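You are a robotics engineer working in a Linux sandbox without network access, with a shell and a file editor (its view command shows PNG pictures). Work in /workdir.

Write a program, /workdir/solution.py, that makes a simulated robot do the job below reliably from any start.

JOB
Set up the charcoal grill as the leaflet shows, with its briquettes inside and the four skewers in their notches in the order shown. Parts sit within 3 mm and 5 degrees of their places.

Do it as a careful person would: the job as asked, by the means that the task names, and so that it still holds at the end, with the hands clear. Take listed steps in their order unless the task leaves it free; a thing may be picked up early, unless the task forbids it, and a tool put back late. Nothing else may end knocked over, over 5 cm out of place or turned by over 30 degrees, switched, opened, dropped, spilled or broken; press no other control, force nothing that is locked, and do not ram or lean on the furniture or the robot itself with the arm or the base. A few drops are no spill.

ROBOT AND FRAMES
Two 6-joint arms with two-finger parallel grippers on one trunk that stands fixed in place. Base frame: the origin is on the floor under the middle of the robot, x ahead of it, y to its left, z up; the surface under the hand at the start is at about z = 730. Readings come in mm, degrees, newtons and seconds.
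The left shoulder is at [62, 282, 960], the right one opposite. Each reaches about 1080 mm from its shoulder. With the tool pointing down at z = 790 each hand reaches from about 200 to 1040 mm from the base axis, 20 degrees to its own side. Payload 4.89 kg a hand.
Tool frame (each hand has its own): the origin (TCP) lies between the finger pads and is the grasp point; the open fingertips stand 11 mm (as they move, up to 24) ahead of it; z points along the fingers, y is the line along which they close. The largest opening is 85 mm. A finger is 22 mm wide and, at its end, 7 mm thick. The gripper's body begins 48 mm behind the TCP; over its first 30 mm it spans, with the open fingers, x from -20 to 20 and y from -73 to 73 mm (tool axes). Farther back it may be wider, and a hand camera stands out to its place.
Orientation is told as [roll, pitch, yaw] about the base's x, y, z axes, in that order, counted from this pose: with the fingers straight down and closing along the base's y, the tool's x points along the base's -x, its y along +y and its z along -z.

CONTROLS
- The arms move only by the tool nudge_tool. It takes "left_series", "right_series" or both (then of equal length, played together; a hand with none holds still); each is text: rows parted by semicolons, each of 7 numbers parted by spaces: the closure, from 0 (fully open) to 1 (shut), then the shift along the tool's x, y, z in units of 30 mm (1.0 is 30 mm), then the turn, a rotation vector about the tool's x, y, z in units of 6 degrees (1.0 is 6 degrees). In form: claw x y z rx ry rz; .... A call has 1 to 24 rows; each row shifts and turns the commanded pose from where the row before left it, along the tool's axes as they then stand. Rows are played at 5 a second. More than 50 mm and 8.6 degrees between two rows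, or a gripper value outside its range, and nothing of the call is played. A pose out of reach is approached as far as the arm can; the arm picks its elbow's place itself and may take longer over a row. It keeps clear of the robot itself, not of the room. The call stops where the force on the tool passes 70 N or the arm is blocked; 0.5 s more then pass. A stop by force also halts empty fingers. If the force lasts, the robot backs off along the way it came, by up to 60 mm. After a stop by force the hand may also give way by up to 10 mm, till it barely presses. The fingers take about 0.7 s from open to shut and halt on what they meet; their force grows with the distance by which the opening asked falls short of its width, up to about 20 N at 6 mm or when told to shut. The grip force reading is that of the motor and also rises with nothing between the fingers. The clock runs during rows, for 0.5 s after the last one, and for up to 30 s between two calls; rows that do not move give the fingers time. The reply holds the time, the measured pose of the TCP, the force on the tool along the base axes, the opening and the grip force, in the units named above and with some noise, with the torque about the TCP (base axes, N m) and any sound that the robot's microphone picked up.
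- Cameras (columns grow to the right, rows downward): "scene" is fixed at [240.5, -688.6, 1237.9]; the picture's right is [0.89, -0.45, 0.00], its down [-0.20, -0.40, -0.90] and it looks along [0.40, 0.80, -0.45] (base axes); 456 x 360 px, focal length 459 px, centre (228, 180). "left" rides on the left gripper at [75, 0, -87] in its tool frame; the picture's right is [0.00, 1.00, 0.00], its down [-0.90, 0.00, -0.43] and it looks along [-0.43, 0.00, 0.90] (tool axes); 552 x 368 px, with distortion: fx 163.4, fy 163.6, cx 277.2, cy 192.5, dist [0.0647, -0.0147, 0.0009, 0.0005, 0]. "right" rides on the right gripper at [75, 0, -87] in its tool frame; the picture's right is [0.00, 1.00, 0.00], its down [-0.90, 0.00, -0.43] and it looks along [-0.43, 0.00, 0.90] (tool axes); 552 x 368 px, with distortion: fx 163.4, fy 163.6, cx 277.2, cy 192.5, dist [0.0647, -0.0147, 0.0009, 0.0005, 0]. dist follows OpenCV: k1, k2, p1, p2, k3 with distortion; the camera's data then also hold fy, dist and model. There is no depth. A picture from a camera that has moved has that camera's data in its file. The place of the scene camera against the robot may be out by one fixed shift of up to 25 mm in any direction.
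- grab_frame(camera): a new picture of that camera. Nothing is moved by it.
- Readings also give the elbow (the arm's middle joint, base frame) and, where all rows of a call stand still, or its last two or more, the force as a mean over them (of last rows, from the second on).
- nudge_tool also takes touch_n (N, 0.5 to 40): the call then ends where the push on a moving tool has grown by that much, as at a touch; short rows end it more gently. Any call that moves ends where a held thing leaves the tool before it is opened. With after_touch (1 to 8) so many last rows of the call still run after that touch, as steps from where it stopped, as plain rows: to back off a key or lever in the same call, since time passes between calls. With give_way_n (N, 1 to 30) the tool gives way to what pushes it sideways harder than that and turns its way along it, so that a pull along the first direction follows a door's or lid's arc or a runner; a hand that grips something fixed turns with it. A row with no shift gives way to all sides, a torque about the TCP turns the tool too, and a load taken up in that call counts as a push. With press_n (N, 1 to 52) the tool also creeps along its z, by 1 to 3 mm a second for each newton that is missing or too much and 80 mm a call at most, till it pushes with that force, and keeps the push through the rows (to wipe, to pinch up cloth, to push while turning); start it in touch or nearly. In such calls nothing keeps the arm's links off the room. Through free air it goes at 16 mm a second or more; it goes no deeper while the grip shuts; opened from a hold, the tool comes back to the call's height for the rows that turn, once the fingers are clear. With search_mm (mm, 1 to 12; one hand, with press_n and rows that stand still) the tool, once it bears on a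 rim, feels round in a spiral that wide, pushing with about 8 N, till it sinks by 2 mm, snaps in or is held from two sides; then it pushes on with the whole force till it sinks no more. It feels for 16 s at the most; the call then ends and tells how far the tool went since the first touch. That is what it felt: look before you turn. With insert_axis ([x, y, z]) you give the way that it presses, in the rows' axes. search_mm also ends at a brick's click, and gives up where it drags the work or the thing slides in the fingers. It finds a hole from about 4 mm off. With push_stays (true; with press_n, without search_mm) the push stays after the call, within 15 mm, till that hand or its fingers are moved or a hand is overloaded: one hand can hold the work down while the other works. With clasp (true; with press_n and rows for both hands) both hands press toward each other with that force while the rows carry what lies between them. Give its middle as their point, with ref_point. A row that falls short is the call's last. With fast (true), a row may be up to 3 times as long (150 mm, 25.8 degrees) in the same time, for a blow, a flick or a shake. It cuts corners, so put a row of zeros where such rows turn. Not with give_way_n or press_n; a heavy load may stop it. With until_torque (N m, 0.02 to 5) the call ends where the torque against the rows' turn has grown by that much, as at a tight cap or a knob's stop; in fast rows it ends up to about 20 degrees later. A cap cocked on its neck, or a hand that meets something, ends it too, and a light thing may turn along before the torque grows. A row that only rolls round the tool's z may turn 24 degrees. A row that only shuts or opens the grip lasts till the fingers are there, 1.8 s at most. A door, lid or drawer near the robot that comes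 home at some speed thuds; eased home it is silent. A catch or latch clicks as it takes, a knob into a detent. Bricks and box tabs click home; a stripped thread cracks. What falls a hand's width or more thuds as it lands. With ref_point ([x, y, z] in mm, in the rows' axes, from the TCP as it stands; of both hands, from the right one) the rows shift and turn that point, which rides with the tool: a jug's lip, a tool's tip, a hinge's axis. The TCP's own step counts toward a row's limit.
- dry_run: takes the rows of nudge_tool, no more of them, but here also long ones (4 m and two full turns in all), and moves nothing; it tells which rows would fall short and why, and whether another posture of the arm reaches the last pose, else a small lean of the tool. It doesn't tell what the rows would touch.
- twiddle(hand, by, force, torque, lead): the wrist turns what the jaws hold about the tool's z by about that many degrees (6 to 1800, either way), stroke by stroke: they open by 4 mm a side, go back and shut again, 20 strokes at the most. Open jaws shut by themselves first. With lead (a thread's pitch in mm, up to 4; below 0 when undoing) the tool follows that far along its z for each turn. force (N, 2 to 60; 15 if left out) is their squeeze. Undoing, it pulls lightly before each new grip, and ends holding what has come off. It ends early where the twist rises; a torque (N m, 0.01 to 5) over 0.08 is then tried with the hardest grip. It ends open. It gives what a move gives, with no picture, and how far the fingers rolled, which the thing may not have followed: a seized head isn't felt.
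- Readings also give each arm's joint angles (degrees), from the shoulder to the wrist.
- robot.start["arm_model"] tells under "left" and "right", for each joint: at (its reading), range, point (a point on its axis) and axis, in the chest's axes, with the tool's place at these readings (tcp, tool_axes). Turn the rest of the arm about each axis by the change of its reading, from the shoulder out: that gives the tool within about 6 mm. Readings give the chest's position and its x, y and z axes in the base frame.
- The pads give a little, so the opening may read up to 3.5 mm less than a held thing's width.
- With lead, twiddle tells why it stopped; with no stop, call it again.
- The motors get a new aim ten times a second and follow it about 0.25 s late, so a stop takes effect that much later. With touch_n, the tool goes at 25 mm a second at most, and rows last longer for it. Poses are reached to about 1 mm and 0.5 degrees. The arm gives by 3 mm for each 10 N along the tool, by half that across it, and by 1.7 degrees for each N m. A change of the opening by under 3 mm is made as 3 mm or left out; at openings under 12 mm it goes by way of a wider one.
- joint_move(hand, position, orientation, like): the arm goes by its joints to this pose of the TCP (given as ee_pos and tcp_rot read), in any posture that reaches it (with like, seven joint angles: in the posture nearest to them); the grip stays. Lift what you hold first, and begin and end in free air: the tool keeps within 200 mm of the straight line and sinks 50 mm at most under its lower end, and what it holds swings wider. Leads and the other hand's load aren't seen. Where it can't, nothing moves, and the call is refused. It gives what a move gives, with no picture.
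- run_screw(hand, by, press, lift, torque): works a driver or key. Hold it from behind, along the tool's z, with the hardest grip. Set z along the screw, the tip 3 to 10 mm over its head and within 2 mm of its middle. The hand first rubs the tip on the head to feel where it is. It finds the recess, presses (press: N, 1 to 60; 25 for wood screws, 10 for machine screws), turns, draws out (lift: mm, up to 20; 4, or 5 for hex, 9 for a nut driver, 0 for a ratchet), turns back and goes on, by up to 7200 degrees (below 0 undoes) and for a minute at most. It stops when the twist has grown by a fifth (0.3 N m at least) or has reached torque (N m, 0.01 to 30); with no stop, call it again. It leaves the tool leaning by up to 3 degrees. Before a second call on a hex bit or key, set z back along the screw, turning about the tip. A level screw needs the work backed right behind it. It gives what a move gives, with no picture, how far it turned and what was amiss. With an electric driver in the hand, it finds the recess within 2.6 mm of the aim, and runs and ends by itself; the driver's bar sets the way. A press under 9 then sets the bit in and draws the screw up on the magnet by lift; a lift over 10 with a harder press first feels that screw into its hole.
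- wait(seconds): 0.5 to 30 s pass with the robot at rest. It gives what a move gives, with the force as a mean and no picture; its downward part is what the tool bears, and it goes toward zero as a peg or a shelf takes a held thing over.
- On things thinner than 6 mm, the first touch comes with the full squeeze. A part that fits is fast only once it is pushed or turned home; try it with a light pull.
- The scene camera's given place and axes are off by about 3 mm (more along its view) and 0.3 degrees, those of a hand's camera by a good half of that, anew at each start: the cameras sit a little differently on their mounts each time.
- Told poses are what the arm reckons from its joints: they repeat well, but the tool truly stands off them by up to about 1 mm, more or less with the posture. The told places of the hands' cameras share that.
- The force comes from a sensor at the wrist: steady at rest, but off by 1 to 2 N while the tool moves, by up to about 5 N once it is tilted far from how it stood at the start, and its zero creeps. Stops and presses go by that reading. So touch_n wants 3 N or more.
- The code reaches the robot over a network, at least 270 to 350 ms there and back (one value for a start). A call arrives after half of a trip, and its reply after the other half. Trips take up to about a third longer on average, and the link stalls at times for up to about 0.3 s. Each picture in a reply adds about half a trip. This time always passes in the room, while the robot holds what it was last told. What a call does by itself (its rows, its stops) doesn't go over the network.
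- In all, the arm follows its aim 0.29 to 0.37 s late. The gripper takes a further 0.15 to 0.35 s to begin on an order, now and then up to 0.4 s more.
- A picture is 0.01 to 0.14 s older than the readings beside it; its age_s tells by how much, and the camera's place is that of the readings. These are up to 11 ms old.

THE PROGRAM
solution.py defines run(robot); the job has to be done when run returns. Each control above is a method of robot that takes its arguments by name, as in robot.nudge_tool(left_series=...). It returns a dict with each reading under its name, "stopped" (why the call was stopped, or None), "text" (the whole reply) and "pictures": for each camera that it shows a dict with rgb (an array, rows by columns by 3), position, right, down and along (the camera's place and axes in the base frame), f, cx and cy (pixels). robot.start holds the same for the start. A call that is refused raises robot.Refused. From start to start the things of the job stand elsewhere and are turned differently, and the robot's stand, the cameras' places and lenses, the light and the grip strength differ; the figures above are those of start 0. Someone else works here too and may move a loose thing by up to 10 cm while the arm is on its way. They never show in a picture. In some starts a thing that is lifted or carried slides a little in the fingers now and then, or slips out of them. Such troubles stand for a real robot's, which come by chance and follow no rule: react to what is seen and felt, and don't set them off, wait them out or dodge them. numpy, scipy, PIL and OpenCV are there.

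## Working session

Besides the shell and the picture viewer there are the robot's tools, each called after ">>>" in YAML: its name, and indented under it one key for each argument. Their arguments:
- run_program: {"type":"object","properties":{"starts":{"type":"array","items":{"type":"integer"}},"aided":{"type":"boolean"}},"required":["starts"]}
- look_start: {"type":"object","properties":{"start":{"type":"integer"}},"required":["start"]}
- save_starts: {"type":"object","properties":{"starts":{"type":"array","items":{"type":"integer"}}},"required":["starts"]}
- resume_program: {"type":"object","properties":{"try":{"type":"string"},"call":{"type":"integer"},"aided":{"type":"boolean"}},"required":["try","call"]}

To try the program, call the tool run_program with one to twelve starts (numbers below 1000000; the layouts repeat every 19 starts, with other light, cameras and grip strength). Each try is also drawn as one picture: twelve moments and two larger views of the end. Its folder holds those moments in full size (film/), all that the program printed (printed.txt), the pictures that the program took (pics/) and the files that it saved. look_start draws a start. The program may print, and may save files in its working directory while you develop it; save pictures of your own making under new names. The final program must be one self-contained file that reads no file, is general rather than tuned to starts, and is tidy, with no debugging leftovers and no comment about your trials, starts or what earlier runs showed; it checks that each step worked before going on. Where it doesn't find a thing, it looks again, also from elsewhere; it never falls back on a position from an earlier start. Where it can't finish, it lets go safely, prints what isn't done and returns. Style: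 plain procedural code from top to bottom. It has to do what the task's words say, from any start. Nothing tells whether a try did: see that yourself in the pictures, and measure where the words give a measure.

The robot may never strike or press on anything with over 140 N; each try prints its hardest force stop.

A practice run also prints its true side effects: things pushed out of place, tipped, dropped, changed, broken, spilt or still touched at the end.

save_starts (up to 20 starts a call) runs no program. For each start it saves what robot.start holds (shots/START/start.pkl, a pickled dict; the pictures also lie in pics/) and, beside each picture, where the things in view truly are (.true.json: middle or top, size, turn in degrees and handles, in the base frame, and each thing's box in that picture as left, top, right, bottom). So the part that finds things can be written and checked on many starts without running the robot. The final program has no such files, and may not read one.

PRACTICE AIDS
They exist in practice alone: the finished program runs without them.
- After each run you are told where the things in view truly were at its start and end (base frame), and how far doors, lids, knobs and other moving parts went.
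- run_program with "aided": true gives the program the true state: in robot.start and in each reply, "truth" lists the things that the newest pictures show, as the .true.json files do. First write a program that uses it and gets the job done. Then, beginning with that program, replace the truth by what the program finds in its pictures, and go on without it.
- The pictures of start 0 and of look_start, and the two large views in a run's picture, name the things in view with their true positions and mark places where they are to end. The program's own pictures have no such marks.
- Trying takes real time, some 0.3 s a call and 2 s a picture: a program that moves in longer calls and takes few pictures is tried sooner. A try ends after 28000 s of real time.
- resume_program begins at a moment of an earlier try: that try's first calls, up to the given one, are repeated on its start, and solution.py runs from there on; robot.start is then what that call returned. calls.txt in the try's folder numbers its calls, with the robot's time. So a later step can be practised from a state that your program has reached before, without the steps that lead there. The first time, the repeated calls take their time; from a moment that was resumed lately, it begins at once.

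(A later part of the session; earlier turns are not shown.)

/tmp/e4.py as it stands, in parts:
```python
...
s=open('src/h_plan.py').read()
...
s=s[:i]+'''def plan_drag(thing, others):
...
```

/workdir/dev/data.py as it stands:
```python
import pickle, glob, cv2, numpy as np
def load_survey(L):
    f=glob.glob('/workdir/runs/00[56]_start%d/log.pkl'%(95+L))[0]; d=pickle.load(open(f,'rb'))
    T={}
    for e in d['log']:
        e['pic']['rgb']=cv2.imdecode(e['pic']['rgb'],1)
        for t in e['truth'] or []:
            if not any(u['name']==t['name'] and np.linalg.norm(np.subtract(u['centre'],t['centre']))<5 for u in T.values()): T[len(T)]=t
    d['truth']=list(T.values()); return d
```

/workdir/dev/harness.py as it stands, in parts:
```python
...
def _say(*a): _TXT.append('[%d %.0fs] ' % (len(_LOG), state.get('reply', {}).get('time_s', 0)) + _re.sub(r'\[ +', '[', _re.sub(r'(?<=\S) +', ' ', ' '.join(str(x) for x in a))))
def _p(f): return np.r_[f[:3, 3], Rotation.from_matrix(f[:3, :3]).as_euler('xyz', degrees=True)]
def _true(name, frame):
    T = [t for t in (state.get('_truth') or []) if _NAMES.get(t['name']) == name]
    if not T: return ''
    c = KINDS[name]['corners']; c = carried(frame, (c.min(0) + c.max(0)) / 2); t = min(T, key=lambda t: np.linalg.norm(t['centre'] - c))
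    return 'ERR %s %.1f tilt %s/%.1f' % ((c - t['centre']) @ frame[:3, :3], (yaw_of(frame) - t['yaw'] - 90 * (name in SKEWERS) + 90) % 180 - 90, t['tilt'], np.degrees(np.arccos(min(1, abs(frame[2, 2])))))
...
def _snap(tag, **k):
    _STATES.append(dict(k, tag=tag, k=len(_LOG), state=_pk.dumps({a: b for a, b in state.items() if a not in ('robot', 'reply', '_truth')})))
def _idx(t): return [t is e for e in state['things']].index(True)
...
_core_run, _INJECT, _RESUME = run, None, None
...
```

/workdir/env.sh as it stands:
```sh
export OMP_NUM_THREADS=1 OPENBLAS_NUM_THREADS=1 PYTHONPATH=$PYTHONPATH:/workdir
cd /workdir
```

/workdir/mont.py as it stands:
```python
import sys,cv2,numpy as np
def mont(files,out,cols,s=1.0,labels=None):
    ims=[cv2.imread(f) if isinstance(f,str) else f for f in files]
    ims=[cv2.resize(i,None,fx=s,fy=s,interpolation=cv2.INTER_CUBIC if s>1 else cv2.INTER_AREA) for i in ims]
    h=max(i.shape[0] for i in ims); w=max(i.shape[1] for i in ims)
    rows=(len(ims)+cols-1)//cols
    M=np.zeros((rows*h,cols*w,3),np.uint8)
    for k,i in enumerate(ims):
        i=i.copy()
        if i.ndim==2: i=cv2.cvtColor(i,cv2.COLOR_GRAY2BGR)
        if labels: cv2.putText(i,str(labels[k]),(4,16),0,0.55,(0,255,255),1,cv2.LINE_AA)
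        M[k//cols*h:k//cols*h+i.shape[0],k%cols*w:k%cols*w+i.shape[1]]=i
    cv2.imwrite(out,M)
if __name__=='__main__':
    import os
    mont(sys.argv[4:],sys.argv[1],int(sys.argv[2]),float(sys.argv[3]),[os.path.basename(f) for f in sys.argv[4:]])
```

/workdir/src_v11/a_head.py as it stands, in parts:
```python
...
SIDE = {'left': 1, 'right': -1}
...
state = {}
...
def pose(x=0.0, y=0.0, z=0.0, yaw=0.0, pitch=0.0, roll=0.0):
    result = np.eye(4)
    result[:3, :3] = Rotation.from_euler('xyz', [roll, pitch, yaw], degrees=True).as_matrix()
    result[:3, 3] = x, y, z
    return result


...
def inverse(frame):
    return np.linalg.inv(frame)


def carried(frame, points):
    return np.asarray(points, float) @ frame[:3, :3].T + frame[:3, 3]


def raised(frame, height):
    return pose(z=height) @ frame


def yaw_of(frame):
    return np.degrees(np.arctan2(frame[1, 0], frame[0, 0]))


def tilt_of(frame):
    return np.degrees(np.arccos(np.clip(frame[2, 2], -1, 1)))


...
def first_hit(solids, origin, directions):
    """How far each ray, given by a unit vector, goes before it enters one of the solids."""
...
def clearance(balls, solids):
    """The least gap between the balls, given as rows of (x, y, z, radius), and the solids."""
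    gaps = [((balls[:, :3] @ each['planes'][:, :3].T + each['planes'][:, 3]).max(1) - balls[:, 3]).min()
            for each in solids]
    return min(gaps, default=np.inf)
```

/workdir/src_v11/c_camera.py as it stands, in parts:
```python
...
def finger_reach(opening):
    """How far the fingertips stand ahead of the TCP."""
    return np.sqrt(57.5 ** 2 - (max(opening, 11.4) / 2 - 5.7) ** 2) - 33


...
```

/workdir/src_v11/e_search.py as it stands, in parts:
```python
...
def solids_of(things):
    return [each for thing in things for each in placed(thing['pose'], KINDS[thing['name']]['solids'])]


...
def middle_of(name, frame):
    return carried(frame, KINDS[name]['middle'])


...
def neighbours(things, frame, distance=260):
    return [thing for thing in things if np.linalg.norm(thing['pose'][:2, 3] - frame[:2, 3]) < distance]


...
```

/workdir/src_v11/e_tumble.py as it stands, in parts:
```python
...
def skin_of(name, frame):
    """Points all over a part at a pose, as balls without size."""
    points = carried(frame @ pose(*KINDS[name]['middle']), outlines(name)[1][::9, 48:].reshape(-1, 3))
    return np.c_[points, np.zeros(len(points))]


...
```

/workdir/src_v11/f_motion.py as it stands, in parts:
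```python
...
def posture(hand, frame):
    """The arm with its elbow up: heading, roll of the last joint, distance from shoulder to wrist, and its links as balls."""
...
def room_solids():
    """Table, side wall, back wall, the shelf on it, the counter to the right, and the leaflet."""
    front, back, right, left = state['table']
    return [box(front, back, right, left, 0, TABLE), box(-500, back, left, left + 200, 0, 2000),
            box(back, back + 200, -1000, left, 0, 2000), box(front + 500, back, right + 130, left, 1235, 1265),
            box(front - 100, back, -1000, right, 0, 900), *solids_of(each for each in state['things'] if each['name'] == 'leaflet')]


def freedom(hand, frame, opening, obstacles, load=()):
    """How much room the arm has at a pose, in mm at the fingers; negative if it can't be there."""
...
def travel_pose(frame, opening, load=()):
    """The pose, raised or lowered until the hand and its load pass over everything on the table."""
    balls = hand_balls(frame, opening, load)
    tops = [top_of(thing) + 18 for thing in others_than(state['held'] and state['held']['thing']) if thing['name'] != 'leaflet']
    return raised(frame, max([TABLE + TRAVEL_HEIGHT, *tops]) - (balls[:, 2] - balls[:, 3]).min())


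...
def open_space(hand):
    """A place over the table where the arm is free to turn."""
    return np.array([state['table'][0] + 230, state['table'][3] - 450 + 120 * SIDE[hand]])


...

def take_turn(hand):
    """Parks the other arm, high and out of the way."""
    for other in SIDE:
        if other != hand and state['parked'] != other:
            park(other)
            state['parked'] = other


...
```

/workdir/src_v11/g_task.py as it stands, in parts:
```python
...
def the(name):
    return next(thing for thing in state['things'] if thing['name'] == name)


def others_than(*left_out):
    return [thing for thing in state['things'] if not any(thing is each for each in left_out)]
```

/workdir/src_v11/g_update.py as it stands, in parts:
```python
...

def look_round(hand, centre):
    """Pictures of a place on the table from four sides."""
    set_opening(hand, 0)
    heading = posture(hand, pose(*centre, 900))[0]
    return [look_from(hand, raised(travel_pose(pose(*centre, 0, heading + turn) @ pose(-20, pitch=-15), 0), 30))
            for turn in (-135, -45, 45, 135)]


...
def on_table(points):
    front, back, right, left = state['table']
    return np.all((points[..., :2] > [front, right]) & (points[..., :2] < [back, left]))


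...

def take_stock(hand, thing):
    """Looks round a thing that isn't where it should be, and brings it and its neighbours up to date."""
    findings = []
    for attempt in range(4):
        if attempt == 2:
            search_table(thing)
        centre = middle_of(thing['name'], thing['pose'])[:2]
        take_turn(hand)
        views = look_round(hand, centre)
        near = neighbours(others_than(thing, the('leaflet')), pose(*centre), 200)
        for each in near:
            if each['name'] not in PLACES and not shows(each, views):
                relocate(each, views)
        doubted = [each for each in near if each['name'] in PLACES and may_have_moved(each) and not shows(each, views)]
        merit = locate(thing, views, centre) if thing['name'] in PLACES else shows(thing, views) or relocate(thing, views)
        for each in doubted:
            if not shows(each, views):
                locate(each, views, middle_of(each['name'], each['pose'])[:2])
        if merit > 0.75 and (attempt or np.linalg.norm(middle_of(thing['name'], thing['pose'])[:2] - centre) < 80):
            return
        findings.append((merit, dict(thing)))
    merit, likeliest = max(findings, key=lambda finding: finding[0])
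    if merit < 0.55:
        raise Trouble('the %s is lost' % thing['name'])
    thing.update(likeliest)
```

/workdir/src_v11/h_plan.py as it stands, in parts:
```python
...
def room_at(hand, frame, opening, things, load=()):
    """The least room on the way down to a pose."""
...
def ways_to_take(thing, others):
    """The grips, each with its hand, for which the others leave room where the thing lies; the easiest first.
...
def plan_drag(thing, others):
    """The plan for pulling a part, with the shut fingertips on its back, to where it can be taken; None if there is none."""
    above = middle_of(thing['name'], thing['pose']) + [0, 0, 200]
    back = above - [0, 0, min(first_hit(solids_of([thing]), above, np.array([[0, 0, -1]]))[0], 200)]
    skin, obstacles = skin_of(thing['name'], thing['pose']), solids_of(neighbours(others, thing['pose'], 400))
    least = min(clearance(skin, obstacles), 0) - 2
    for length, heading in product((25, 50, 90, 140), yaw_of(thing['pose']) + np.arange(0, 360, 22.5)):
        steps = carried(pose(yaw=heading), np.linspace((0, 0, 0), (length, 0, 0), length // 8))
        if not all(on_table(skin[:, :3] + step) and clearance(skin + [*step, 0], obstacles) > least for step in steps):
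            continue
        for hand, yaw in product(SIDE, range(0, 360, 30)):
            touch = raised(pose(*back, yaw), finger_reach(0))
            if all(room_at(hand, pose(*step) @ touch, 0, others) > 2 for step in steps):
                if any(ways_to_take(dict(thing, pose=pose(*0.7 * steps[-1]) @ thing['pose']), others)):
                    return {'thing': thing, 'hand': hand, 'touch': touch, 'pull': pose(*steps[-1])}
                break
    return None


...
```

```bash
cd /workdir && . ./env.sh && cat dev/rl.py dev/resume.py dev/harness.py dev/ev.sh && ls dev && ls -d tries/022* 2>/dev/null || ls
```

```text
"""Run-log access: views by call number (1-based as in log.txt), with truth."""
from dev.lab import *
import pickle
def unpack(r):
    r=dict(r); r['pictures']={k:dict(p,rgb=cv2.imdecode(p['rgb'],1)) for k,p in r['pictures'].items()}; return r
class Run:
    def __init__(s,name):
        s.dir=glob.glob('/workdir/runs/%s'%name)[0]; d=pickle.load(open(s.dir+'/log.pkl','rb')); s.log=d['log']; s.start=unpack(d['start']); s.d=d
        state.update(reply=s.start,mount={h:CAMERA_MOUNT for h in SIDE},white={})
        s.told={h:inverse(read_pose(h))@told_camera(s.start['pictures'][h]) for h in SIDE}
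        s.looks=[k+1 for k,e in enumerate(s.log) if e[0]=='grab_frame']
        s.mount=dict(state['mount']); s.white={}
        for h in SIDE:
            k=[k for k in s.looks if s.log[k-1][1]['camera']==h][0]
            state['reply']=s.start; V=[make_view(h,s.start['pictures'][h],read_pose(h),85),s.view(k)]
            s.mount[h],_=calibrate_camera(V); s.white[h]=np.mean([v['table'][1:] for v in V],0)
        state.update(mount=s.mount,white=s.white)
    def reply(s,k):
        while k>0 and s.log[k-1][0]=='grab_frame': k-=1
        return s.log[k-1][2] if k else s.start
    def view(s,k):
        state.update(mount=s.mount,white=s.white)
        m,kw,r=s.log[k-1]; h=kw['camera']; p=unpack(r)['pictures'][h]
        v=make_view(h,p,told_camera(p)@inverse(s.told[h]),s.reply(k)[h+'_grip_width']); v['truth']=r.get('truth'); v['k']=k; v['rgb']=p['rgb']; v['w']=s.reply(k)[h+'_grip_width']; return v
def bright(v,g=0.6,s=1):
    im=(255*(v['rgb'][...,::-1]/255.)**g).astype(np.uint8)
    return cv2.resize(im,None,fx=s,fy=s,interpolation=cv2.INTER_CUBIC) if s!=1 else im
def tr(v,name,near=None):
    T=[tpose(t)[1] for t in v['truth'] if NAMES.get(t['name'])==name]
    return min(T,key=lambda p:np.linalg.norm(p[:3,3]-(v['where'] if near is None else near)[:3,3]))
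"""python dev/resume.py RUN K [STOP_AT_STEP] [extra.py]: builds solution.py that goes on from the snapshot at call K."""
import sys,pickle,base64,zlib,subprocess
run,k=sys.argv[1],int(sys.argv[2]); d=pickle.load(open('/workdir/runs/%s/log.pkl'%run,'rb'))
S=[s for s in d['states'] if s['k']==k and s['tag'] in ('move','stock')]
if not S: print([(s['k'],s['tag'],s.get('name')) for s in d['states'] if s['tag']!='stocked']); sys.exit(1)
s=dict(S[0]); j=k
while d['log'][j-1][0]=='grab_frame': j-=1
s['reply']={a:b for a,b in d['log'][j-1][2].items() if a not in('pictures','truth')}
subprocess.run('/workdir/build.sh',shell=True)
with open('/workdir/solution.py','a') as f:
    f.write('\nimport base64,zlib\n_RESUME=_pk.loads(zlib.decompress(base64.b64decode(%r)))\n'%base64.b64encode(zlib.compress(pickle.dumps(s))))
    if len(sys.argv)>3 and sys.argv[3]!='-': f.write('STEPS=STEPS[:STEPS.index(%r)+1]\n'%sys.argv[3])
    if len(sys.argv)>4: f.write(open(sys.argv[4]).read())
print('resume',s['tag'],s.get('name'))

# ======== development harness
import pickle as _pk, traceback as _tb, time as _tm, re as _re
import warnings as _w; _w.filterwarnings('ignore', 'Gimbal')
np.set_printoptions(precision=1, suppress=True, linewidth=200)
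_LOG, _TXT = [], []
_NAMES = {'grill base':'base','ash pan':'pan','fire grate':'grate','charcoal briquette':'briquette','long clay wall':'long wall','short clay wall':'short wall','notched rail':'rail','tomato skewer':'tomato','shallot skewer':'shallot','garlic skewer':'garlic','chilli skewer':'pepper'}
def _say(*a): _TXT.append('[%d %.0fs] ' % (len(_LOG), state.get('reply', {}).get('time_s', 0)) + _re.sub(r'\[ +', '[', _re.sub(r'(?<=\S) +', ' ', ' '.join(str(x) for x in a))))
def _p(f): return np.r_[f[:3, 3], Rotation.from_matrix(f[:3, :3]).as_euler('xyz', degrees=True)]
def _true(name, frame):
    T = [t for t in (state.get('_truth') or []) if _NAMES.get(t['name']) == name]
    if not T: return ''
    c = KINDS[name]['corners']; c = carried(frame, (c.min(0) + c.max(0)) / 2); t = min(T, key=lambda t: np.linalg.norm(t['centre'] - c))
    return 'ERR %s %.1f tilt %s/%.1f' % ((c - t['centre']) @ frame[:3, :3], (yaw_of(frame) - t['yaw'] - 90 * (name in SKEWERS) + 90) % 180 - 90, t['tilt'], np.degrees(np.arccos(min(1, abs(frame[2, 2])))))
class _Recorder:
    def __init__(self, robot): self.r = robot; self.start = robot.start; self.Refused = robot.Refused
    def __getattr__(self, method):
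        def call(**kw):
            r = getattr(self.r, method)(**kw); _LOG.append((method, kw, _pack(r)))
            if method == 'grab_frame': state['_truth'] = r.get('truth')
            else:
                h = 'left' if 'left_series' in kw else 'right'; o = {k: v for k, v in kw.items() if 'series' not in k}
                extra = [l for l in r['text'].split('\n') if not _re.match('time_s|left|right|chest|stopped', l)]
                if r['stopped'] or extra:
                    _say('   call', h, o, r[h + '_ee_pos'], 'F', r[h + '_force'], 'w', r[h + '_grip_width'], _re.sub(r'stopped in row (\d+).*as much as was asked.*', r'TOUCH \1', r['stopped'] or ''), extra or '')
            return r
        return call
def _pack(r):
    r = dict(r); r['pictures'] = {k: dict(p, rgb=cv2.imencode('.png', p['rgb'])[1]) for k, p in (r.get('pictures') or {}).items()}; return r
def _wrap(name, before=None, after=None):
    f = globals().get(name)
    if f is None: return
    def g(*a, **k):
        if before: before(*a, **k)
        r = f(*a, **k)
        if after: after(r, *a, **k)
        return r
    globals()[name] = g
_HELD, _STATES, _DROP = [], [], {}
def _held(r, plan, v):
    t = plan['thing']
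    _say('  HELD', t['name'], r, 'd', change_between(plan['taken'], plan['held']), 'w', width(v['hand']), 'F', state['reply'][v['hand'] + '_grasp_force'], 'nominal', _true(t['name'], v['where'] @ plan['taken']))
    _HELD.append(dict(k=len(_LOG), name=t['name'], taken=plan['taken'], pinch=plan['pinch'], held=plan['held']))
def _snap(tag, **k):
    _STATES.append(dict(k, tag=tag, k=len(_LOG), state=_pk.dumps({a: b for a, b in state.items() if a not in ('robot', 'reply', '_truth')})))
def _idx(t): return [t is e for e in state['things']].index(True)
def _hooks():
    _wrap('measure_table', None, lambda r: _say('table', np.array(state['table']), *[change_between(CAMERA_MOUNT, m) for m in state['mount'].values()]))
    _wrap('find', None, lambda r, n, *a, **k: _say('find', n, None if r is None else _p(r)))
    _wrap('take_stock', lambda h, t, *a, **k: (_say('!! TAKE STOCK', t['name'], _p(t['pose'])), _snap('stock', index=_idx(t), hand=h)),
          lambda r, h, t, *a, **k: (_say('!! STOCK ->', t['name'], _p(t['pose']), _true(t['name'], t['pose'])), _snap('stocked', index=_idx(t))))
    _wrap('locate', lambda t, *a: _say(' locate', t['name'], _p(t['pose']), 'placed' * (t['place'] is not None)), lambda r, t, *a: _say(' LOCATED', t['name'], '%.2f' % r, _p(t['pose']), 'placed' * (t['place'] is not None), _true(t['name'], t['pose'])))
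    _wrap('next_move', lambda n: _snap('move', name=n), lambda r, n: _say('==== plan DRAG RELAY', n, _p(r['thing']['pose']), r['hand'], _p(r['touch']), r['pull'][:2, 3]) if 'pull' in r else _say('==== plan', r['thing']['name'], _p(r['thing']['pose']), r['hand'], 'across', r['across'], 'tilts %.0f %.0f' % (tilt_of(r['thing']['pose'] @ r['take']), tilt_of(r['target'] @ r['hold'])), 'to', _p(r['target']) if r['place'] is None else _p(r['place'])[[0, 1, 5]], 'RELAY' if r['place'] is None else '', '%.1f' % r['cost']))
    _wrap('judge', None, lambda r, n, g, V, *a, **k: state['table'] and len(_STATES) and _say('  judge%d' % len(V), n, 'd', change_between(g, r[0]), '%.2f %.2f' % r[1:3], _true(n, r[0]), _p(r[0]) if len(V) > 1 else ''))
    _wrap('fit', None, lambda r, n, g, V, *a, **k: (V[0]['camera'] is V[0]['mount'] or 'fittings' in k) and _say('    fit', n, 'd', change_between(g, r[0]), '%.2f' % r[1], _true(n, (np.eye(4) if 'fittings' in k else V[0]['where']) @ r[0])))
    _wrap('sight_in_hand', None, _held)
    _wrap('look', lambda h: state.update(_aim=state['aim'][h]), lambda r, h: _say(' look', h, _p(r['where']), 'vs aim', change_between(state['_aim'], r['where'])))
    _wrap('play', None, lambda r, *a, **k: r == 'fell short' and _say('!! FELL SHORT'))
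    for n in ('pick_up', 'insert', 'set_down'): _wrap(n, None, lambda r, *a, n=n: _say(' %s ->' % n, r))
    _wrap('let_go', lambda plan: _say(' let go at', _p(inverse(the('base')['pose']) @ read_pose(plan['hand']) @ plan['held']), 'F', state['reply'][plan['hand'] + '_force']))
def _inject(groups, chance):
    """Opens the fingers at a random row of a carry, to imitate a slip."""
    rng = np.random.default_rng(int(sum(abs(v) for h in SIDE for v in state['reply'][h + '_ee_pos']) * 10)); names = groups[rng.integers(len(groups))]
    _say('INJECT on', names); robot = state['robot']; nudge = robot.nudge_tool
    def arm(plan):
        t = plan['thing']; _DROP.clear()
        if t['name'] in names and not t.get('dropped') and rng.random() < chance.get(t['name'], 0.7): t['dropped'] = True; _DROP.update(call=rng.choice([0, 1, 2, 2, 2, 2, 3, 3]))
    _wrap('carry_out', arm)
    def nudge_tool(**kw):
        key = [k for k in kw if 'series' in k][0]; rows = [r.split() for r in kw[key].split(';')]
        moving = [i for i, r in enumerate(rows) if max(abs(float(v)) for v in r[1:]) > 0.1]
        if not (_DROP and state['held'] and len(moving) > 2): return nudge(**kw)
        _DROP['call'] -= 1
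        if _DROP['call'] >= 0: return nudge(**kw)
        at = rng.choice(moving); rows = (rows + [['0'] * 7] * 3)[:min(at + 3, 24)]; h = key.split('_')[0]
        for r in rows[max(at - 1, 0):]: r[0] = '%.3f' % max(0, 1 - (width(h) + 12) / 85)
        _DROP.clear(); r = nudge(**dict(kw, **{key: '; '.join(' '.join(r) for r in rows)})); _say('!! DROPPED', state['held']['thing']['name'], 'row', at, r[h + '_ee_pos'])
        return dict(r, stopped='the held thing left the tool')
    robot.nudge_tool = nudge_tool
def _keep_going():
    inner = assemble
    def outer():
        if _INJECT: _inject(*_INJECT)
        try: return inner()
        except Trouble as e: _say('!! TROUBLE', e); raise
    globals()['assemble'] = outer
_core_run, _INJECT, _RESUME = run, None, None
def _resume(robot):
    state.update(_pk.loads(_RESUME['state']), robot=robot, reply=robot.start if 'left_ee_pos' in robot.start else _RESUME['reply'])
    try:
        if _RESUME['tag'] == 'stock': take_stock(_RESUME['hand'], state['things'][_RESUME['index']])
        assemble()
    except Trouble as e: print('Not done', e)
def run(robot):
    _hooks(); _keep_going(); t = _tm.time()
    try: (_resume if _RESUME else _core_run)(_Recorder(robot))
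    except Exception: _say(_tb.format_exc()); print(_tb.format_exc()[-600:])
    _say('real time %.0f cpu %.0f' % (_tm.time() - t, _tm.process_time()))
    _pk.dump(dict(start=_pack(robot.start), log=_LOG, held=_HELD, states=_STATES), open('log.pkl', 'wb')); open('log.txt', 'w').write('\n'.join(_TXT) + '\n')
#!/bin/sh
# events of runs, without the parts that stayed placed
for d in "$@"; do echo "== $d"; awk '/ locate /{was=($0 ~ /placed/)} /LOCATED/{ if (was && $0 ~ /placed/) next } /INJECT|DROPPED|left the tool|LOCATED|TROUBLE|RELAY|blocked|gone|Error|FELL/{print}' runs/$d/log.txt | sed 's/stopped in row.*the held thing left.*/SLIP/; s/^\[\([0-9]*\) [0-9]*s\] */\1 /' | cut -c1-130 | head -${N:-40}; done
basetest.py
brief.sh
cache.py
chain.py
collect.py
data.py
endview.py
ev.sh
exp_skewer.py
exp_skewer2.py
exp_skewer3.py
harness.py
heldtest.py
hunttest.py
inj.py
lab.py
letgo.py
merits.py
pancache.py
plantest.py
post.py
relocate.py
resume.py
rl.py
searchsum.py
searchtest.py
seg.sh
skew.py
slides.py
slips.py
stock.py
sub.py
topview.py
track.py
base11.pkl
base11b.pkl
build.sh
core.py
dev
env.sh
fit0.py
geo.py
grip.pkl
lib0.py
m_base.py
m_grip.py
mont.py
pics
runs
shots
solution.py
src
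src_v10
src_v11
src_v8
src_v9
start0
t.py
t2.py
t3.py
t4.py
tmp
up.py
```

```bash
cd /workdir && . ./env.sh && tail -25 runs/022_start414/log.txt | cut -c1-220; cat dev/plantest.py dev/stock.py dev/relocate.py dev/endview.py | head -120
```

```text
[526 1290s]     fit base d [-0.6 0.2 -0.7 -0.1 0.2 -0.1] 0.74 ERR [1. 0.2 -0.1] -0.6 tilt 0/0.2
[528 1292s]    call left {'touch_n': 5} [636.0, 320.2, 852.9] F [-0.6, 0.4, -1.0] w 3.9 TOUCH 15 
[528 1296s]  let go at [0.2 -50.2 91.1 -0.2 0.5 180. ] F [-0.6, 0.4, -1.0]
[531 1302s]  insert -> in
[532 1302s]  look left [635.9 320.8 882.7 0.3 0.2 92.4] vs aim [0.6 0.1 -0.1 0.2 0.5 0. ]
[532 1302s]     fit base d [0.3 -0.1 -0.8 -0. -0.1 -0.2] 0.73 ERR [1. 0. -0.2] -0.8 tilt 0/0.1
[532 1302s]   judge1 rail d [-1. -0.1 0.5 -0.1 0.1 0.3] 0.85 0.99 ERR [-0.8 -0.2 0.1] 0.4 tilt 0/0.2 
[532 1302s] ==== plan rail [846.4 -5.3 731.6 0. 0.1 -11.7] right across 3.8 tilts 0 0 to [0. 50. -0.] 4.6
[535 1313s]  look right [846.4 -4.7 884.2 0.2 0.3 -11.9] vs aim [-0.1 0.6 1.8 0.2 0.2 -0.2]
[535 1313s]   judge1 rail d [0. -0.1 0.2 -0.1 -0. 0. ] 0.84 1.00 ERR [0.4 -0.3 0.2] 0.3 tilt 0/0.1 
[537 1316s]  look right [847. -5.1 790.5 -0.1 -0.1 -11.4] vs aim [0.6 0.4 -0.3 0. -0. 0.3]
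[537 1316s]   judge1 rail d [0.4 0.5 0.6 -0.1 -0.3 -0. ] 0.84 0.99 ERR [0.7 0.2 0.6] 0.3 tilt 0/0.3 
[542 1327s]  pick_up -> True
[543 1327s]  look right [846.4 -5.1 891.5 0.1 -0.6 -11.9] vs aim [-0.2 -0.3 0.5 0.2 -0.4 -0.2]
[543 1327s]     fit rail d [-0.4 -0.1 0.1 0.1 0. -0. ] 0.69 ERR [0.3 -0. 1. ] 0.1 tilt 0/0.6
[543 1327s]     fit rail d [-0.5 -0. -0.4 0.1 0.2 -0. ] 0.73 ERR [0.2 -0. 0.6] 0.1 tilt 0/0.5
[543 1327s]     fit rail d [-0.2 -0. 5. 0.1 1.6 -0. ] 0.65 ERR [0.7 -0. -1. ] 0.0 tilt 0/1.0
[543 1327s]     fit rail d [3.7 0.3 4.3 0.1 2.3 0.1] 0.47 ERR [5. 0.3 -9.6] 0.2 tilt 0/1.7
[543 1327s]     fit rail d [-5.1 0.3 4.1 -0. 2.8 0.1] 0.39 ERR [-3.4 0.4 -18.2] 0.2 tilt 0/2.1
[543 1327s]   HELD rail True d [-0.4 -0.1 0.1 0.1 0. -0. ] w 3.9 F 27.3 nominal ERR [0.7 0.1 1. ] 0.1 tilt 0/0.6
[544 1327s] !! DROPPED rail row 14 [561.1, 289.8, 890.9]
[544 1332s]  let go at [-27.5 25.8 129.3 -0.1 0.1 -8.5] F [-0.1, -0.4, 0.2]
[547 1337s] !! TAKE STOCK rail [561.2 289.4 730. -0.1 0. 83.7]
[548 1339s] !! TROUBLE the right arm finds no free way
[548 1339s] real time 1602 cpu 140
from dev.cache import *
def setup(L):
    d=load_survey(L); F,W=d['F']+(50 if L==3 else 0),d['W']; T=all_truth(d)
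    state.update(table=(F,F+714,W-968,W),parked='right',held=None,things=[dict(name=n.replace('full ',''),pose=p,place=None,misses=0,fallen=False,rest=pose(z=p[2,3])) for n,p in T])
    lf=[(872,80),(837,64),(889,149),(1031,166),(862,181),(939,23),(971,144),(922,145),(815,108),(833,132),(944,176),(815,187),(838,219),(931,75),(827,167),(926,355),(979,230),(966,152),(980,238)][L]
    state['things'].append(dict(name='leaflet',pose=pose(*lf,730),place=None)); base=the('base')
    if base['pose'][1,0]<0: base['pose']=base['pose']@pose(yaw=180)
    return base
def step(base):
    name=steps_left()[0]; p=next_move(name); thing=p['thing']
    s=' %s%s:%s%.0f>%.0f/%.0f'%('RELAY' if p['place'] is None else '',name[:2],p['hand'][0],tilt_of(thing['pose']@p['take']),tilt_of(p['target']@p['hold']),p['cost'])
    state['parked']='left' if p['hand']=='right' else 'right'
    thing['place']=p['place']; thing['pose']=p['target']; return s.replace('0>0','') ,p
if __name__=='__main__':
  for L in map(int,sys.argv[1:]):
    base=setup(L); s='';t0=time.time()
    for k in range(25):
        if not steps_left(): break
        try: s+=step(base)[0]
        except Trouble as e: s+=' NONE:'+str(e); break
    print(L,s,'%.0fs'%(time.time()-t0),flush=True)
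from dev.rl import *
def cases(run):
    r=Run(run); S=r.d['states']
    for i,s in enumerate(S):
        if s['tag']=='stock':
            e=next((x for x in S[i+1:] if x['tag']=='stocked'),None)
            if e: yield r,s,e
def load(r,s,e):
    V=[r.view(k) for k in r.looks if s['k']<k<=e['k']]
    state.update(pickle.loads(s['state'])); return state['things'][s['index']],V,pickle.loads(e['state'])['things']
def find_case(run,k):
    return next(c for c in cases(run) if c[2]['k']==k)
def show(V,name,f,scale=2,n=4):
    out=[]
    for v in V[:n]:
        im=overlay(v,[(name,f)],scale,crop=False); c=(project(v['lens'],carried(inverse(v['camera']),middle_of(name,f)))*scale).astype(int)
        im=cv2.copyMakeBorder(im,200,200,200,200,0); c=np.clip(c,0,[552*scale,368*scale]); out.append(im[c[1]+50:c[1]+350,c[0]:c[0]+400])
    return out
if __name__=='__main__':
    rows=[]
    for a in sys.argv[1:]:
        run,k=a.split(':'); r,s,e=find_case(run,int(k)); t,V,after=load(r,s,e); o=show(V,t['name'],after[s['index']]['pose']); o+=[o[0]*0]*(4-len(o)); rows.append(np.hstack(o))
    cv2.imwrite('tmp/m.png',np.vstack(rows))
"""Replays the first locate of every take_stock in the runs; prints those that end off the truth or differ in merit."""
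from dev.stock import *
for run in sys.argv[1:]:
    for r,s,e in cases(run):
        t,V,after=load(r,s,e); V=V[:4]
        if t['name'] not in PLACES or len(V)<4: continue
        c=middle_of(t['name'],t['pose'])[:2]
        for a,b in zip(state['things'],after):
            if a is not t and a['name'] not in PLACES: settle(a,b['pose'])
        m=locate(t,V,c); T=[x for v in V for x in v['truth'] if NAMES.get(x['name'])==t['name']]
        err=min([np.linalg.norm(np.array(x['centre'])-middle_of(t['name'],t['pose'])) for x in T],default=-1)
        print(run[-3:],s['k'],t['name'],'%.2f err %.1f'%(m,err),'placed'*(t['place'] is not None),'<<<'*int(err>4 or m<0.8),flush=True)
"""Top views of the believed state at the last snapshot of runs, over the last four pictures."""
from dev.topview import *
from dev.stock import show
rows=[]
for run in sys.argv[1:]:
    r=Run(run); S=r.d['states']; s=[x for x in S if x['tag'] in('stock','stocked')][-1]; V=[r.view(k) for k in r.looks[-4:]]
    state.update(pickle.loads(S[-1]['state'])); t=state['things'][s['index']]
    rows.append(np.hstack([top(t)[50:350]]+show(V,t['name'],t['pose'])[:3]))
cv2.imwrite('tmp/m.png',np.vstack(rows))
```

```bash
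cd /workdir && . ./env.sh && cat dev/lab.py | head -30; cat dev/topview.py; cat > tmp/t414.py <<'E'
from dev.rl import *
r=Run('022_start414'); s=r.d['states'][-1]; state.update(pickle.loads(s['state'])); state['reply']=r.log[-1][2]
print(state['table'], state['aim']['right'][:3,3], state['opening'])
hand='right'; centre=np.array([561.2,289.4])
heading=posture(hand,pose(*centre,900))[0]; print(heading)
for turn in (-135,-45,45,135):
    g=raised(travel_pose(pose(*centre, 0, heading + turn) @ pose(-20, pitch=-15), 0), 30)
    print(turn,g[:3,3],posture(hand,g)[:3],freedom(hand,g,0,room_solids()))
print(posture(hand,state['aim'][hand])[:3],freedom(hand,state['aim'][hand],0,room_solids()))
E
python tmp/t414.py
```

```text
import sys, glob, time, os
sys.path[:0]=['/workdir','/workdir/dev']
from data import *
from mont import mont
for f in sorted(glob.glob('/workdir/src/[a-y]_*.py')): exec(compile(open(f).read(),f,'exec'))
np.set_printoptions(precision=2,suppress=True,linewidth=160)
NAMES={'grill base':'base','ash pan':'pan','fire grate':'grate','charcoal briquette':'briquette','long clay wall':'long wall','short clay wall':'short wall','notched rail':'rail','tomato skewer':'tomato','shallot skewer':'shallot','garlic skewer':'garlic','chilli skewer':'pepper'}
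def tpose(t):
    n=NAMES.get(t['name'],t['name']); x,y,z=t['centre']
    if n in('tomato','shallot','garlic','pepper'): return n,pose(x,y,z,t['yaw']+90)
    return n,pose(x,y,t['foot_top_z'][0],t['yaw'])
def overlay(view,items,scale=2,g=0.7,crop=True,mask=False):
    im=cv2.resize((255*(np.clip(view['image'],0,255)[...,::-1]/255.)**g).astype(np.uint8),None,fx=scale,fy=scale,interpolation=cv2.INTER_CUBIC); Q=[]
    for k,(n,f) in enumerate(items):
        tc=inverse(view['camera'])@f; P,_,_=visible_edges(KINDS[n]['solids'] if isinstance(n,str) else n,inverse(tc)[:3,3],0.012/scale*2)
        q=np.round((project(view['lens'],carried(tc,P))+.5)*scale-.5).astype(int); ok=(q[:,0]>=0)&(q[:,0]<im.shape[1])&(q[:,1]>=0)&(q[:,1]<im.shape[0])
        im[q[ok,1],q[ok,0]]=[(0,255,0),(255,0,255),(0,255,255),(255,255,0)][k%4]; Q.append(q[ok])
    if mask:
        m=cv2.resize(view['free'],im.shape[1::-1])>0.5; im[m^cv2.erode(m.astype(np.uint8),np.ones((3,3))).astype(bool)]=(0,0,255)
    if crop and Q and len(np.vstack(Q)):
        Q=np.vstack(Q); lo=np.maximum(Q.min(0)-20,0); hi=Q.max(0)+20; im=im[lo[1]:hi[1],lo[0]:hi[0]]
    return im
def survey_views(L,calib=True):
    d=load_survey(L); state.update(mount={h:CAMERA_MOUNT for h in SIDE},white={}); info={}
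    mk=lambda e:dict(make_view(e['hand'],e['pic'],e['H'],85),tag=e['tag'])
    for h in SIDE:
        V=[mk(e) for e in d['log'] if e['hand']==h]
        state['white'][h]=np.median([v['table'][1:] for v in V],0)
        if calib: state['mount'][h],info[h]=calibrate_camera(V[1:])
    d['views']=[mk(e) for e in d['log']]; d['info']=info; return d
from dev.chain import *
def top(t,extra=()):
    S=1.0; im=np.full((400,400,3),255,np.uint8); c=middle_of(t['name'],t['pose'])
    px=lambda p:np.rint(np.c_[200-(p[:,1]-c[1])*S,200-(p[:,0]-c[0])*S]).astype(np.int32)
    items=[(e,(0,0,220) if th is t else (90,90,90)) for th in state['things'] for e in solids_of([th])]+[(e,(220,0,0)) for e in extra]
    for e,col in sorted(items,key=lambda x:x[0]['corners'][:,2].max()):
        h=cv2.convexHull(px(e['corners'])); z=e['corners'][:,2].max()-TABLE; cv2.fillConvexPoly(im,h,(int(max(240-z*1.5,0)),)*3 if col[0]==90 else (170,170,255)); cv2.polylines(im,[h],True,col,1)
    f,b,r,l=state['table']; cv2.polylines(im,[px(np.array([[f,r],[b,r],[b,l],[f,l]]))],True,(0,150,0),1)
    return im
if __name__=='__main__':
    ims=[]
    for s in sys.argv[2:]:
        t=case(sys.argv[1],int(s)); ims.append(top(t))
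    while len(ims)%4: ims.append(ims[0]*0)
    cv2.imwrite('tmp/m.png',np.vstack([np.hstack(ims[i:i+4]) for i in range(0,len(ims),4)]))
(np.float64(430.0), np.float64(1144.0), np.float64(-164.0), np.float64(804.0)) [561.   289.81 919.22] {'left': 13.8, 'right': 13.8}
45.88368590222629
-135 [560.89 309.4  913.94] (np.float64(49.51435910137405), np.float64(-139.61353112033115), np.float64(854.4848411532754)) -11.62121028831885
-45 [541.2  289.09 913.94] (np.float64(50.037192924176495), np.float64(-48.168484178857184), np.float64(733.1821879233297)) 18.704453019167573
45 [561.51 269.4  913.94] (np.float64(41.67926612123327), np.float64(48.21962396071041), np.float64(714.2030430604327)) 23.44923923489182
135 [581.2  289.71 913.94] (np.float64(42.21914471310927), np.float64(139.64723047475488), np.float64(837.9592022488164)) -7.4898005622040955
(np.float64(45.95680026514491), np.float64(37.74336869858901), np.float64(784.201578774236)) 5.949605306440986
```

```bash
cd /workdir && . ./env.sh && cat > tmp/tdrag.py <<'E'
from dev.topview import *
from dev.rl import Run
ims=[]
for run in ['022_start413','022_start416','022_start419']:
    r=Run(run); S=r.d['states']; s=[x for x in S if x['tag'] in('stock','stocked')][-1]
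    state.update(pickle.loads(S[-1]['state'])); state['reply']=r.log[-1][2]; t=state['things'][s['index']]
    b=the('base')['pose']; rel=inverse(b)@t['pose']; print(run,t['name'],rel[:3,3],Rotation.from_matrix(rel[:3,:3]).as_euler('xyz',degrees=True))
    others=others_than(t); ims.append(top(t))
    above = middle_of(t['name'], t['pose']) + [0, 0, 200]
    back = above - [0, 0, min(first_hit(solids_of([t]), above, np.array([[0, 0, -1]]))[0], 200)]
    print(back)
    for lean in (0,12,24):
      print(lean,[round(max(room_at(h,raised(pose(*back,yaw)@pose(pitch=lean*sg)@pose(z=finger_reach(0)),0),0,others) for sg in (1,-1)),1) for h in SIDE for yaw in range(0,360,30)])
cv2.imwrite('tmp/m.png',np.hstack(ims))
E
python tmp/tdrag.py | sed 's/np.float64//g'
```

```text
022_start413 garlic [-126.49  -26.32   10.76] [ -0.04  -0.07 -87.55]
[519.14  35.12 750.95]
0 [(-15.6), (-12.0), (-4.3), (-3.2), (-10.5), (-3.0), (-15.6), (-12.0), (-4.3), (-3.2), (-10.5), (-16.0), (-15.6), (-12.0), (-4.3), (-3.2), (-10.5), (-16.0), (-15.6), (-3.1), (-4.3), (-3.2), (-10.5), (-16.0)]
12 [(-14.9), (-6.0), (0.2), (0.1), (-4.5), (-2.9), (-14.9), (-6.0), (0.2), (0.1), (-4.5), (-12.3), (-14.9), (-6.0), (0.2), (0.1), (-4.5), (-12.3), (-14.9), (-3.0), (0.2), (0.1), (-4.5), (-12.3)]
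24 [(-14.2), (-7.8), (2.1), (2.9), (1.8), (-2.8), (-14.2), (-7.8), (2.1), (2.9), (1.8), (-6.4), (-14.2), (-7.8), (2.1), (2.9), (1.8), (-6.4), (-14.2), (-3.0), (2.1), (2.9), (1.8), (-6.4)]
022_start416 tomato [-134.52   -9.36   14.14] [  0.03  -0.2  -90.69]
[682.15 -27.47 758.54]
0 [(-7.5), (-4.9), (2.5), (4.8), (-2.4), (-2.3), (-7.5), (-4.9), (2.5), (4.8), (-2.4), (-4.3), (-7.5), (-4.9), (2.5), (4.8), (-2.4), (-4.3), (-7.5), (-0.4), (2.5), (4.8), (-2.4), (-4.3)]
12 [(-7.2), (0.9), (5.1), (8.1), (5.8), (-2.2), (-7.2), (0.9), (5.1), (8.1), (5.8), (-5.9), (-7.2), (0.9), (5.1), (8.1), (5.8), (-5.9), (-7.2), (-0.1), (5.1), (8.1), (5.8), (-5.9)]
24 [(-8.1), (-4.3), (9.9), (10.9), (6.1), (-2.2), (-8.1), (-4.3), (9.9), (10.9), (6.1), (-4.9), (-8.1), (-4.3), (5.7), (5.5), (10.1), (-4.9), (-8.1), (-0.1), (5.7), (5.5), (10.1), (-4.9)]
022_start419 shallot [-133.64   29.56   11.45] [ -0.03  -0.47 -90.18]
[485.23  -5.46 754.25]
0 [(-11.1), (-14.5), (-2.8), (-0.1), (-1.1), (-3.4), (-11.1), (-14.5), (-2.8), (-0.1), (-1.1), (-6.2), (-11.1), (-14.5), (-2.8), (-0.1), (-1.1), (-6.2), (-11.1), (-3.9), (-2.8), (-0.1), (-1.1), (-6.2)]
12 [(-9.2), (-5.9), (4.1), (4.9), (3.3), (-3.3), (-9.2), (-5.9), (4.1), (4.9), (3.3), (-2.8), (-9.2), (-5.9), (4.1), (4.9), (3.3), (-2.8), (-9.2), (-3.8), (4.1), (4.9), (3.3), (-2.8)]
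24 [(-10.0), (4.2), (6.0), (6.1), (6.0), (-3.3), (-10.0), (4.2), (6.0), (6.1), (6.0), (-6.6), (-10.0), (4.2), (6.0), (6.1), (6.0), (-6.6), (-10.0), (-3.8), (6.0), (6.1), (6.0), (-6.6)]
```

View /workdir/tmp/m.png

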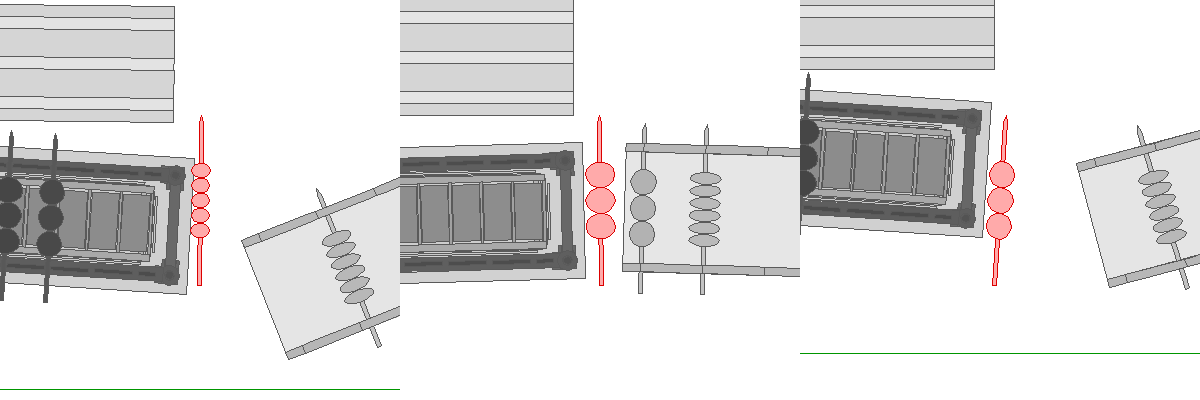

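```bash
cd /workdir && . ./env.sh && cat > tmp/e.py <<'E'
from dev.sub import sub
sub('src/h_plan.py',
('''    least = min(clearance(skin, obstacles), 0) - 2
    for length, heading in product((25, 50, 90, 140), yaw_of(thing['pose']) + np.arange(0, 360, 22.5)):
        steps = carried(pose(yaw=heading), np.linspace((0, 0, 0), (length, 0, 0), length // 8))
        if not all(on_table(skin[:, :3] + step) and clearance(skin + [*step, 0], obstacles) > least for step in steps):
            continue
        for hand, yaw in product(SIDE, range(0, 360, 30)):
            touch = raised(pose(*back, yaw), finger_reach(0))
            if all(room_at(hand, pose(*step) @ touch, 0, others) > 2 for step in steps):
                if any(ways_to_take(dict(thing, pose=pose(*0.7 * steps[-1]) @ thing['pose']), others)):
                    return {'thing': thing, 'hand': hand, 'touch': touch, 'pull': pose(*steps[-1])}
                break
    return None
''','''    least, yaw = min(clearance(skin, obstacles), 0) - 2, yaw_of(thing['pose'])
    touches = [(hand, pose(*back, yaw + turn, lean) @ pose(z=finger_reach(0)))
               for lean, hand, turn in product((0, 12, -12, 24, -24), SIDE, range(0, 360, 30))]
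    touches = [(hand, touch) for hand, touch in touches if room_at(hand, touch, 0, others) > 2]
    for length, turn in product((25, 50, 90, 140), np.arange(0, 360, 22.5)) if touches else []:
        steps = carried(pose(yaw=yaw + turn), np.linspace((0, 0, 0), (length, 0, 0), length // 8))
        if (all(on_table(skin[:, :3] + step) and clearance(skin + [*step, 0], obstacles) > least for step in steps)
                and any(ways_to_take(dict(thing, pose=pose(*0.7 * steps[-1]) @ thing['pose']), others))):
            for hand, touch in touches:
                if all(room_at(hand, pose(*step) @ touch, 0, others) > 2 for step in steps[::-1]):
                    return {'thing': thing, 'hand': hand, 'touch': touch, 'pull': pose(*steps[-1])}
    return None
'''))
sub('src/f_motion.py',
('''    return np.array([state['table'][0] + 230, state['table'][3] - 450 + 120 * SIDE[hand]])''',
 '''    _, _, right, left = state['table']
    return np.array([520, min(300, left - 330) if hand == 'left' else max(-150, right + 250)])'''))
sub('src/g_update.py',
('''def look_round(hand, centre):
    """Pictures of a place on the table from four sides."""
''','''def look_round(centre):
    """Pictures of a place on the table from four sides, taken by the arm that reaches it well."""
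    hand = min(SIDE, key=lambda each: max(posture(each, pose(*centre, 900))[2], 680) + 20 * (each == state['parked']))
    take_turn(hand)
'''),
('def take_stock(hand, thing)','def take_stock(thing)'),
('''        take_turn(hand)
        views = look_round(hand, centre)''','''        views = look_round(centre)'''))
import re
s=open('src/i_act.py').read(); s=re.sub(r"take_stock\((hand|plan\['hand'\]), ","take_stock(",s); open('src/i_act.py','w').write(s)
sub('dev/harness.py',("lambda h, t, *a, **k: (_say('!! TAKE STOCK', t['name'], _p(t['pose'])), _snap('stock', index=_idx(t), hand=h))","lambda t, *a, **k: (_say('!! TAKE STOCK', t['name'], _p(t['pose'])), _snap('stock', index=_idx(t)))"),
("lambda r, h, t, *a, **k: (_say('!! STOCK","lambda r, t, *a, **k: (_say('!! STOCK"),("take_stock(_RESUME['hand'], ","take_stock("))
E
python tmp/e.py && grep -n "take_stock" src/*.py && cat > tmp/tdrag.py <<'E'
from dev.topview import *
from dev.rl import Run
for run in ['022_start413','022_start416','022_start419']:
    r=Run(run); S=r.d['states']; s=[x for x in S if x['tag'] in('stock','stocked')][-1]
    state.update(pickle.loads(S[-1]['state'])); state['reply']=r.log[-1][2]; t=state['things'][s['index']]
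    t0=time.time(); p=plan_drag(t,others_than(t)); print(run,time.time()-t0,p and (p['hand'],tilt_of(p['touch']),p['pull'][:2,3]))
    if not p:
        skin, obstacles = skin_of(t['name'], t['pose']), solids_of(neighbours(others_than(t), t['pose'], 400))
        for sg in (1,-1):
          for L in (0,20,40,60,80,100,120,140):
            st=carried(pose(yaw=yaw_of(t['pose'])),[sg*L,0,0]); print(sg*L,clearance(skin+[*st,0],obstacles),on_table(skin[:,:3]+st),any(ways_to_take(dict(t,pose=pose(*st)@t['pose']),others_than(t))))
E
python tmp/tdrag.py
```

```text
src/g_update.py:131:def take_stock(thing):
src/i_act.py:36:            take_stock(thing)
src/i_act.py:45:        take_stock(thing)
src/i_act.py:153:        take_stock(thing)
src/i_act.py:165:    take_stock(thing)
src/i_act.py:176:            take_stock(thing)
src/i_act.py:184:        take_stock(the('base'))
src/i_act.py:206:            take_stock(thing)
src/i_act.py:208:            take_stock(the('base'))
022_start413 10.151256084442139 ('left', np.float64(23.999999999999975), array([ 18.32, -46.52]))
022_start416 7.482793807983398 None
0 1.7146888038735497 True False
20 1.956857055746351 True False
40 2.199025307619152 True False
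60 2.44119355949195 True False
80 2.683361811364744 True False
100 7.773465136932593 True False
120 11.018378586785325 True False
140 10.749400097772321 True False
0 1.7146888038735497 True False
-20 1.4725205520007556 True False
-40 1.2303523001279544 True False
-60 1.2313326174316863 True False
-80 1.4573077766867044 True True
-100 1.2151395248139067 True True
-120 6.78199734602633 False True
-140 13.452507372785746 False True
022_start419 7.077816724777222 ('left', np.float64(12.000000000000018), array([-47.39, -15.94]))
```

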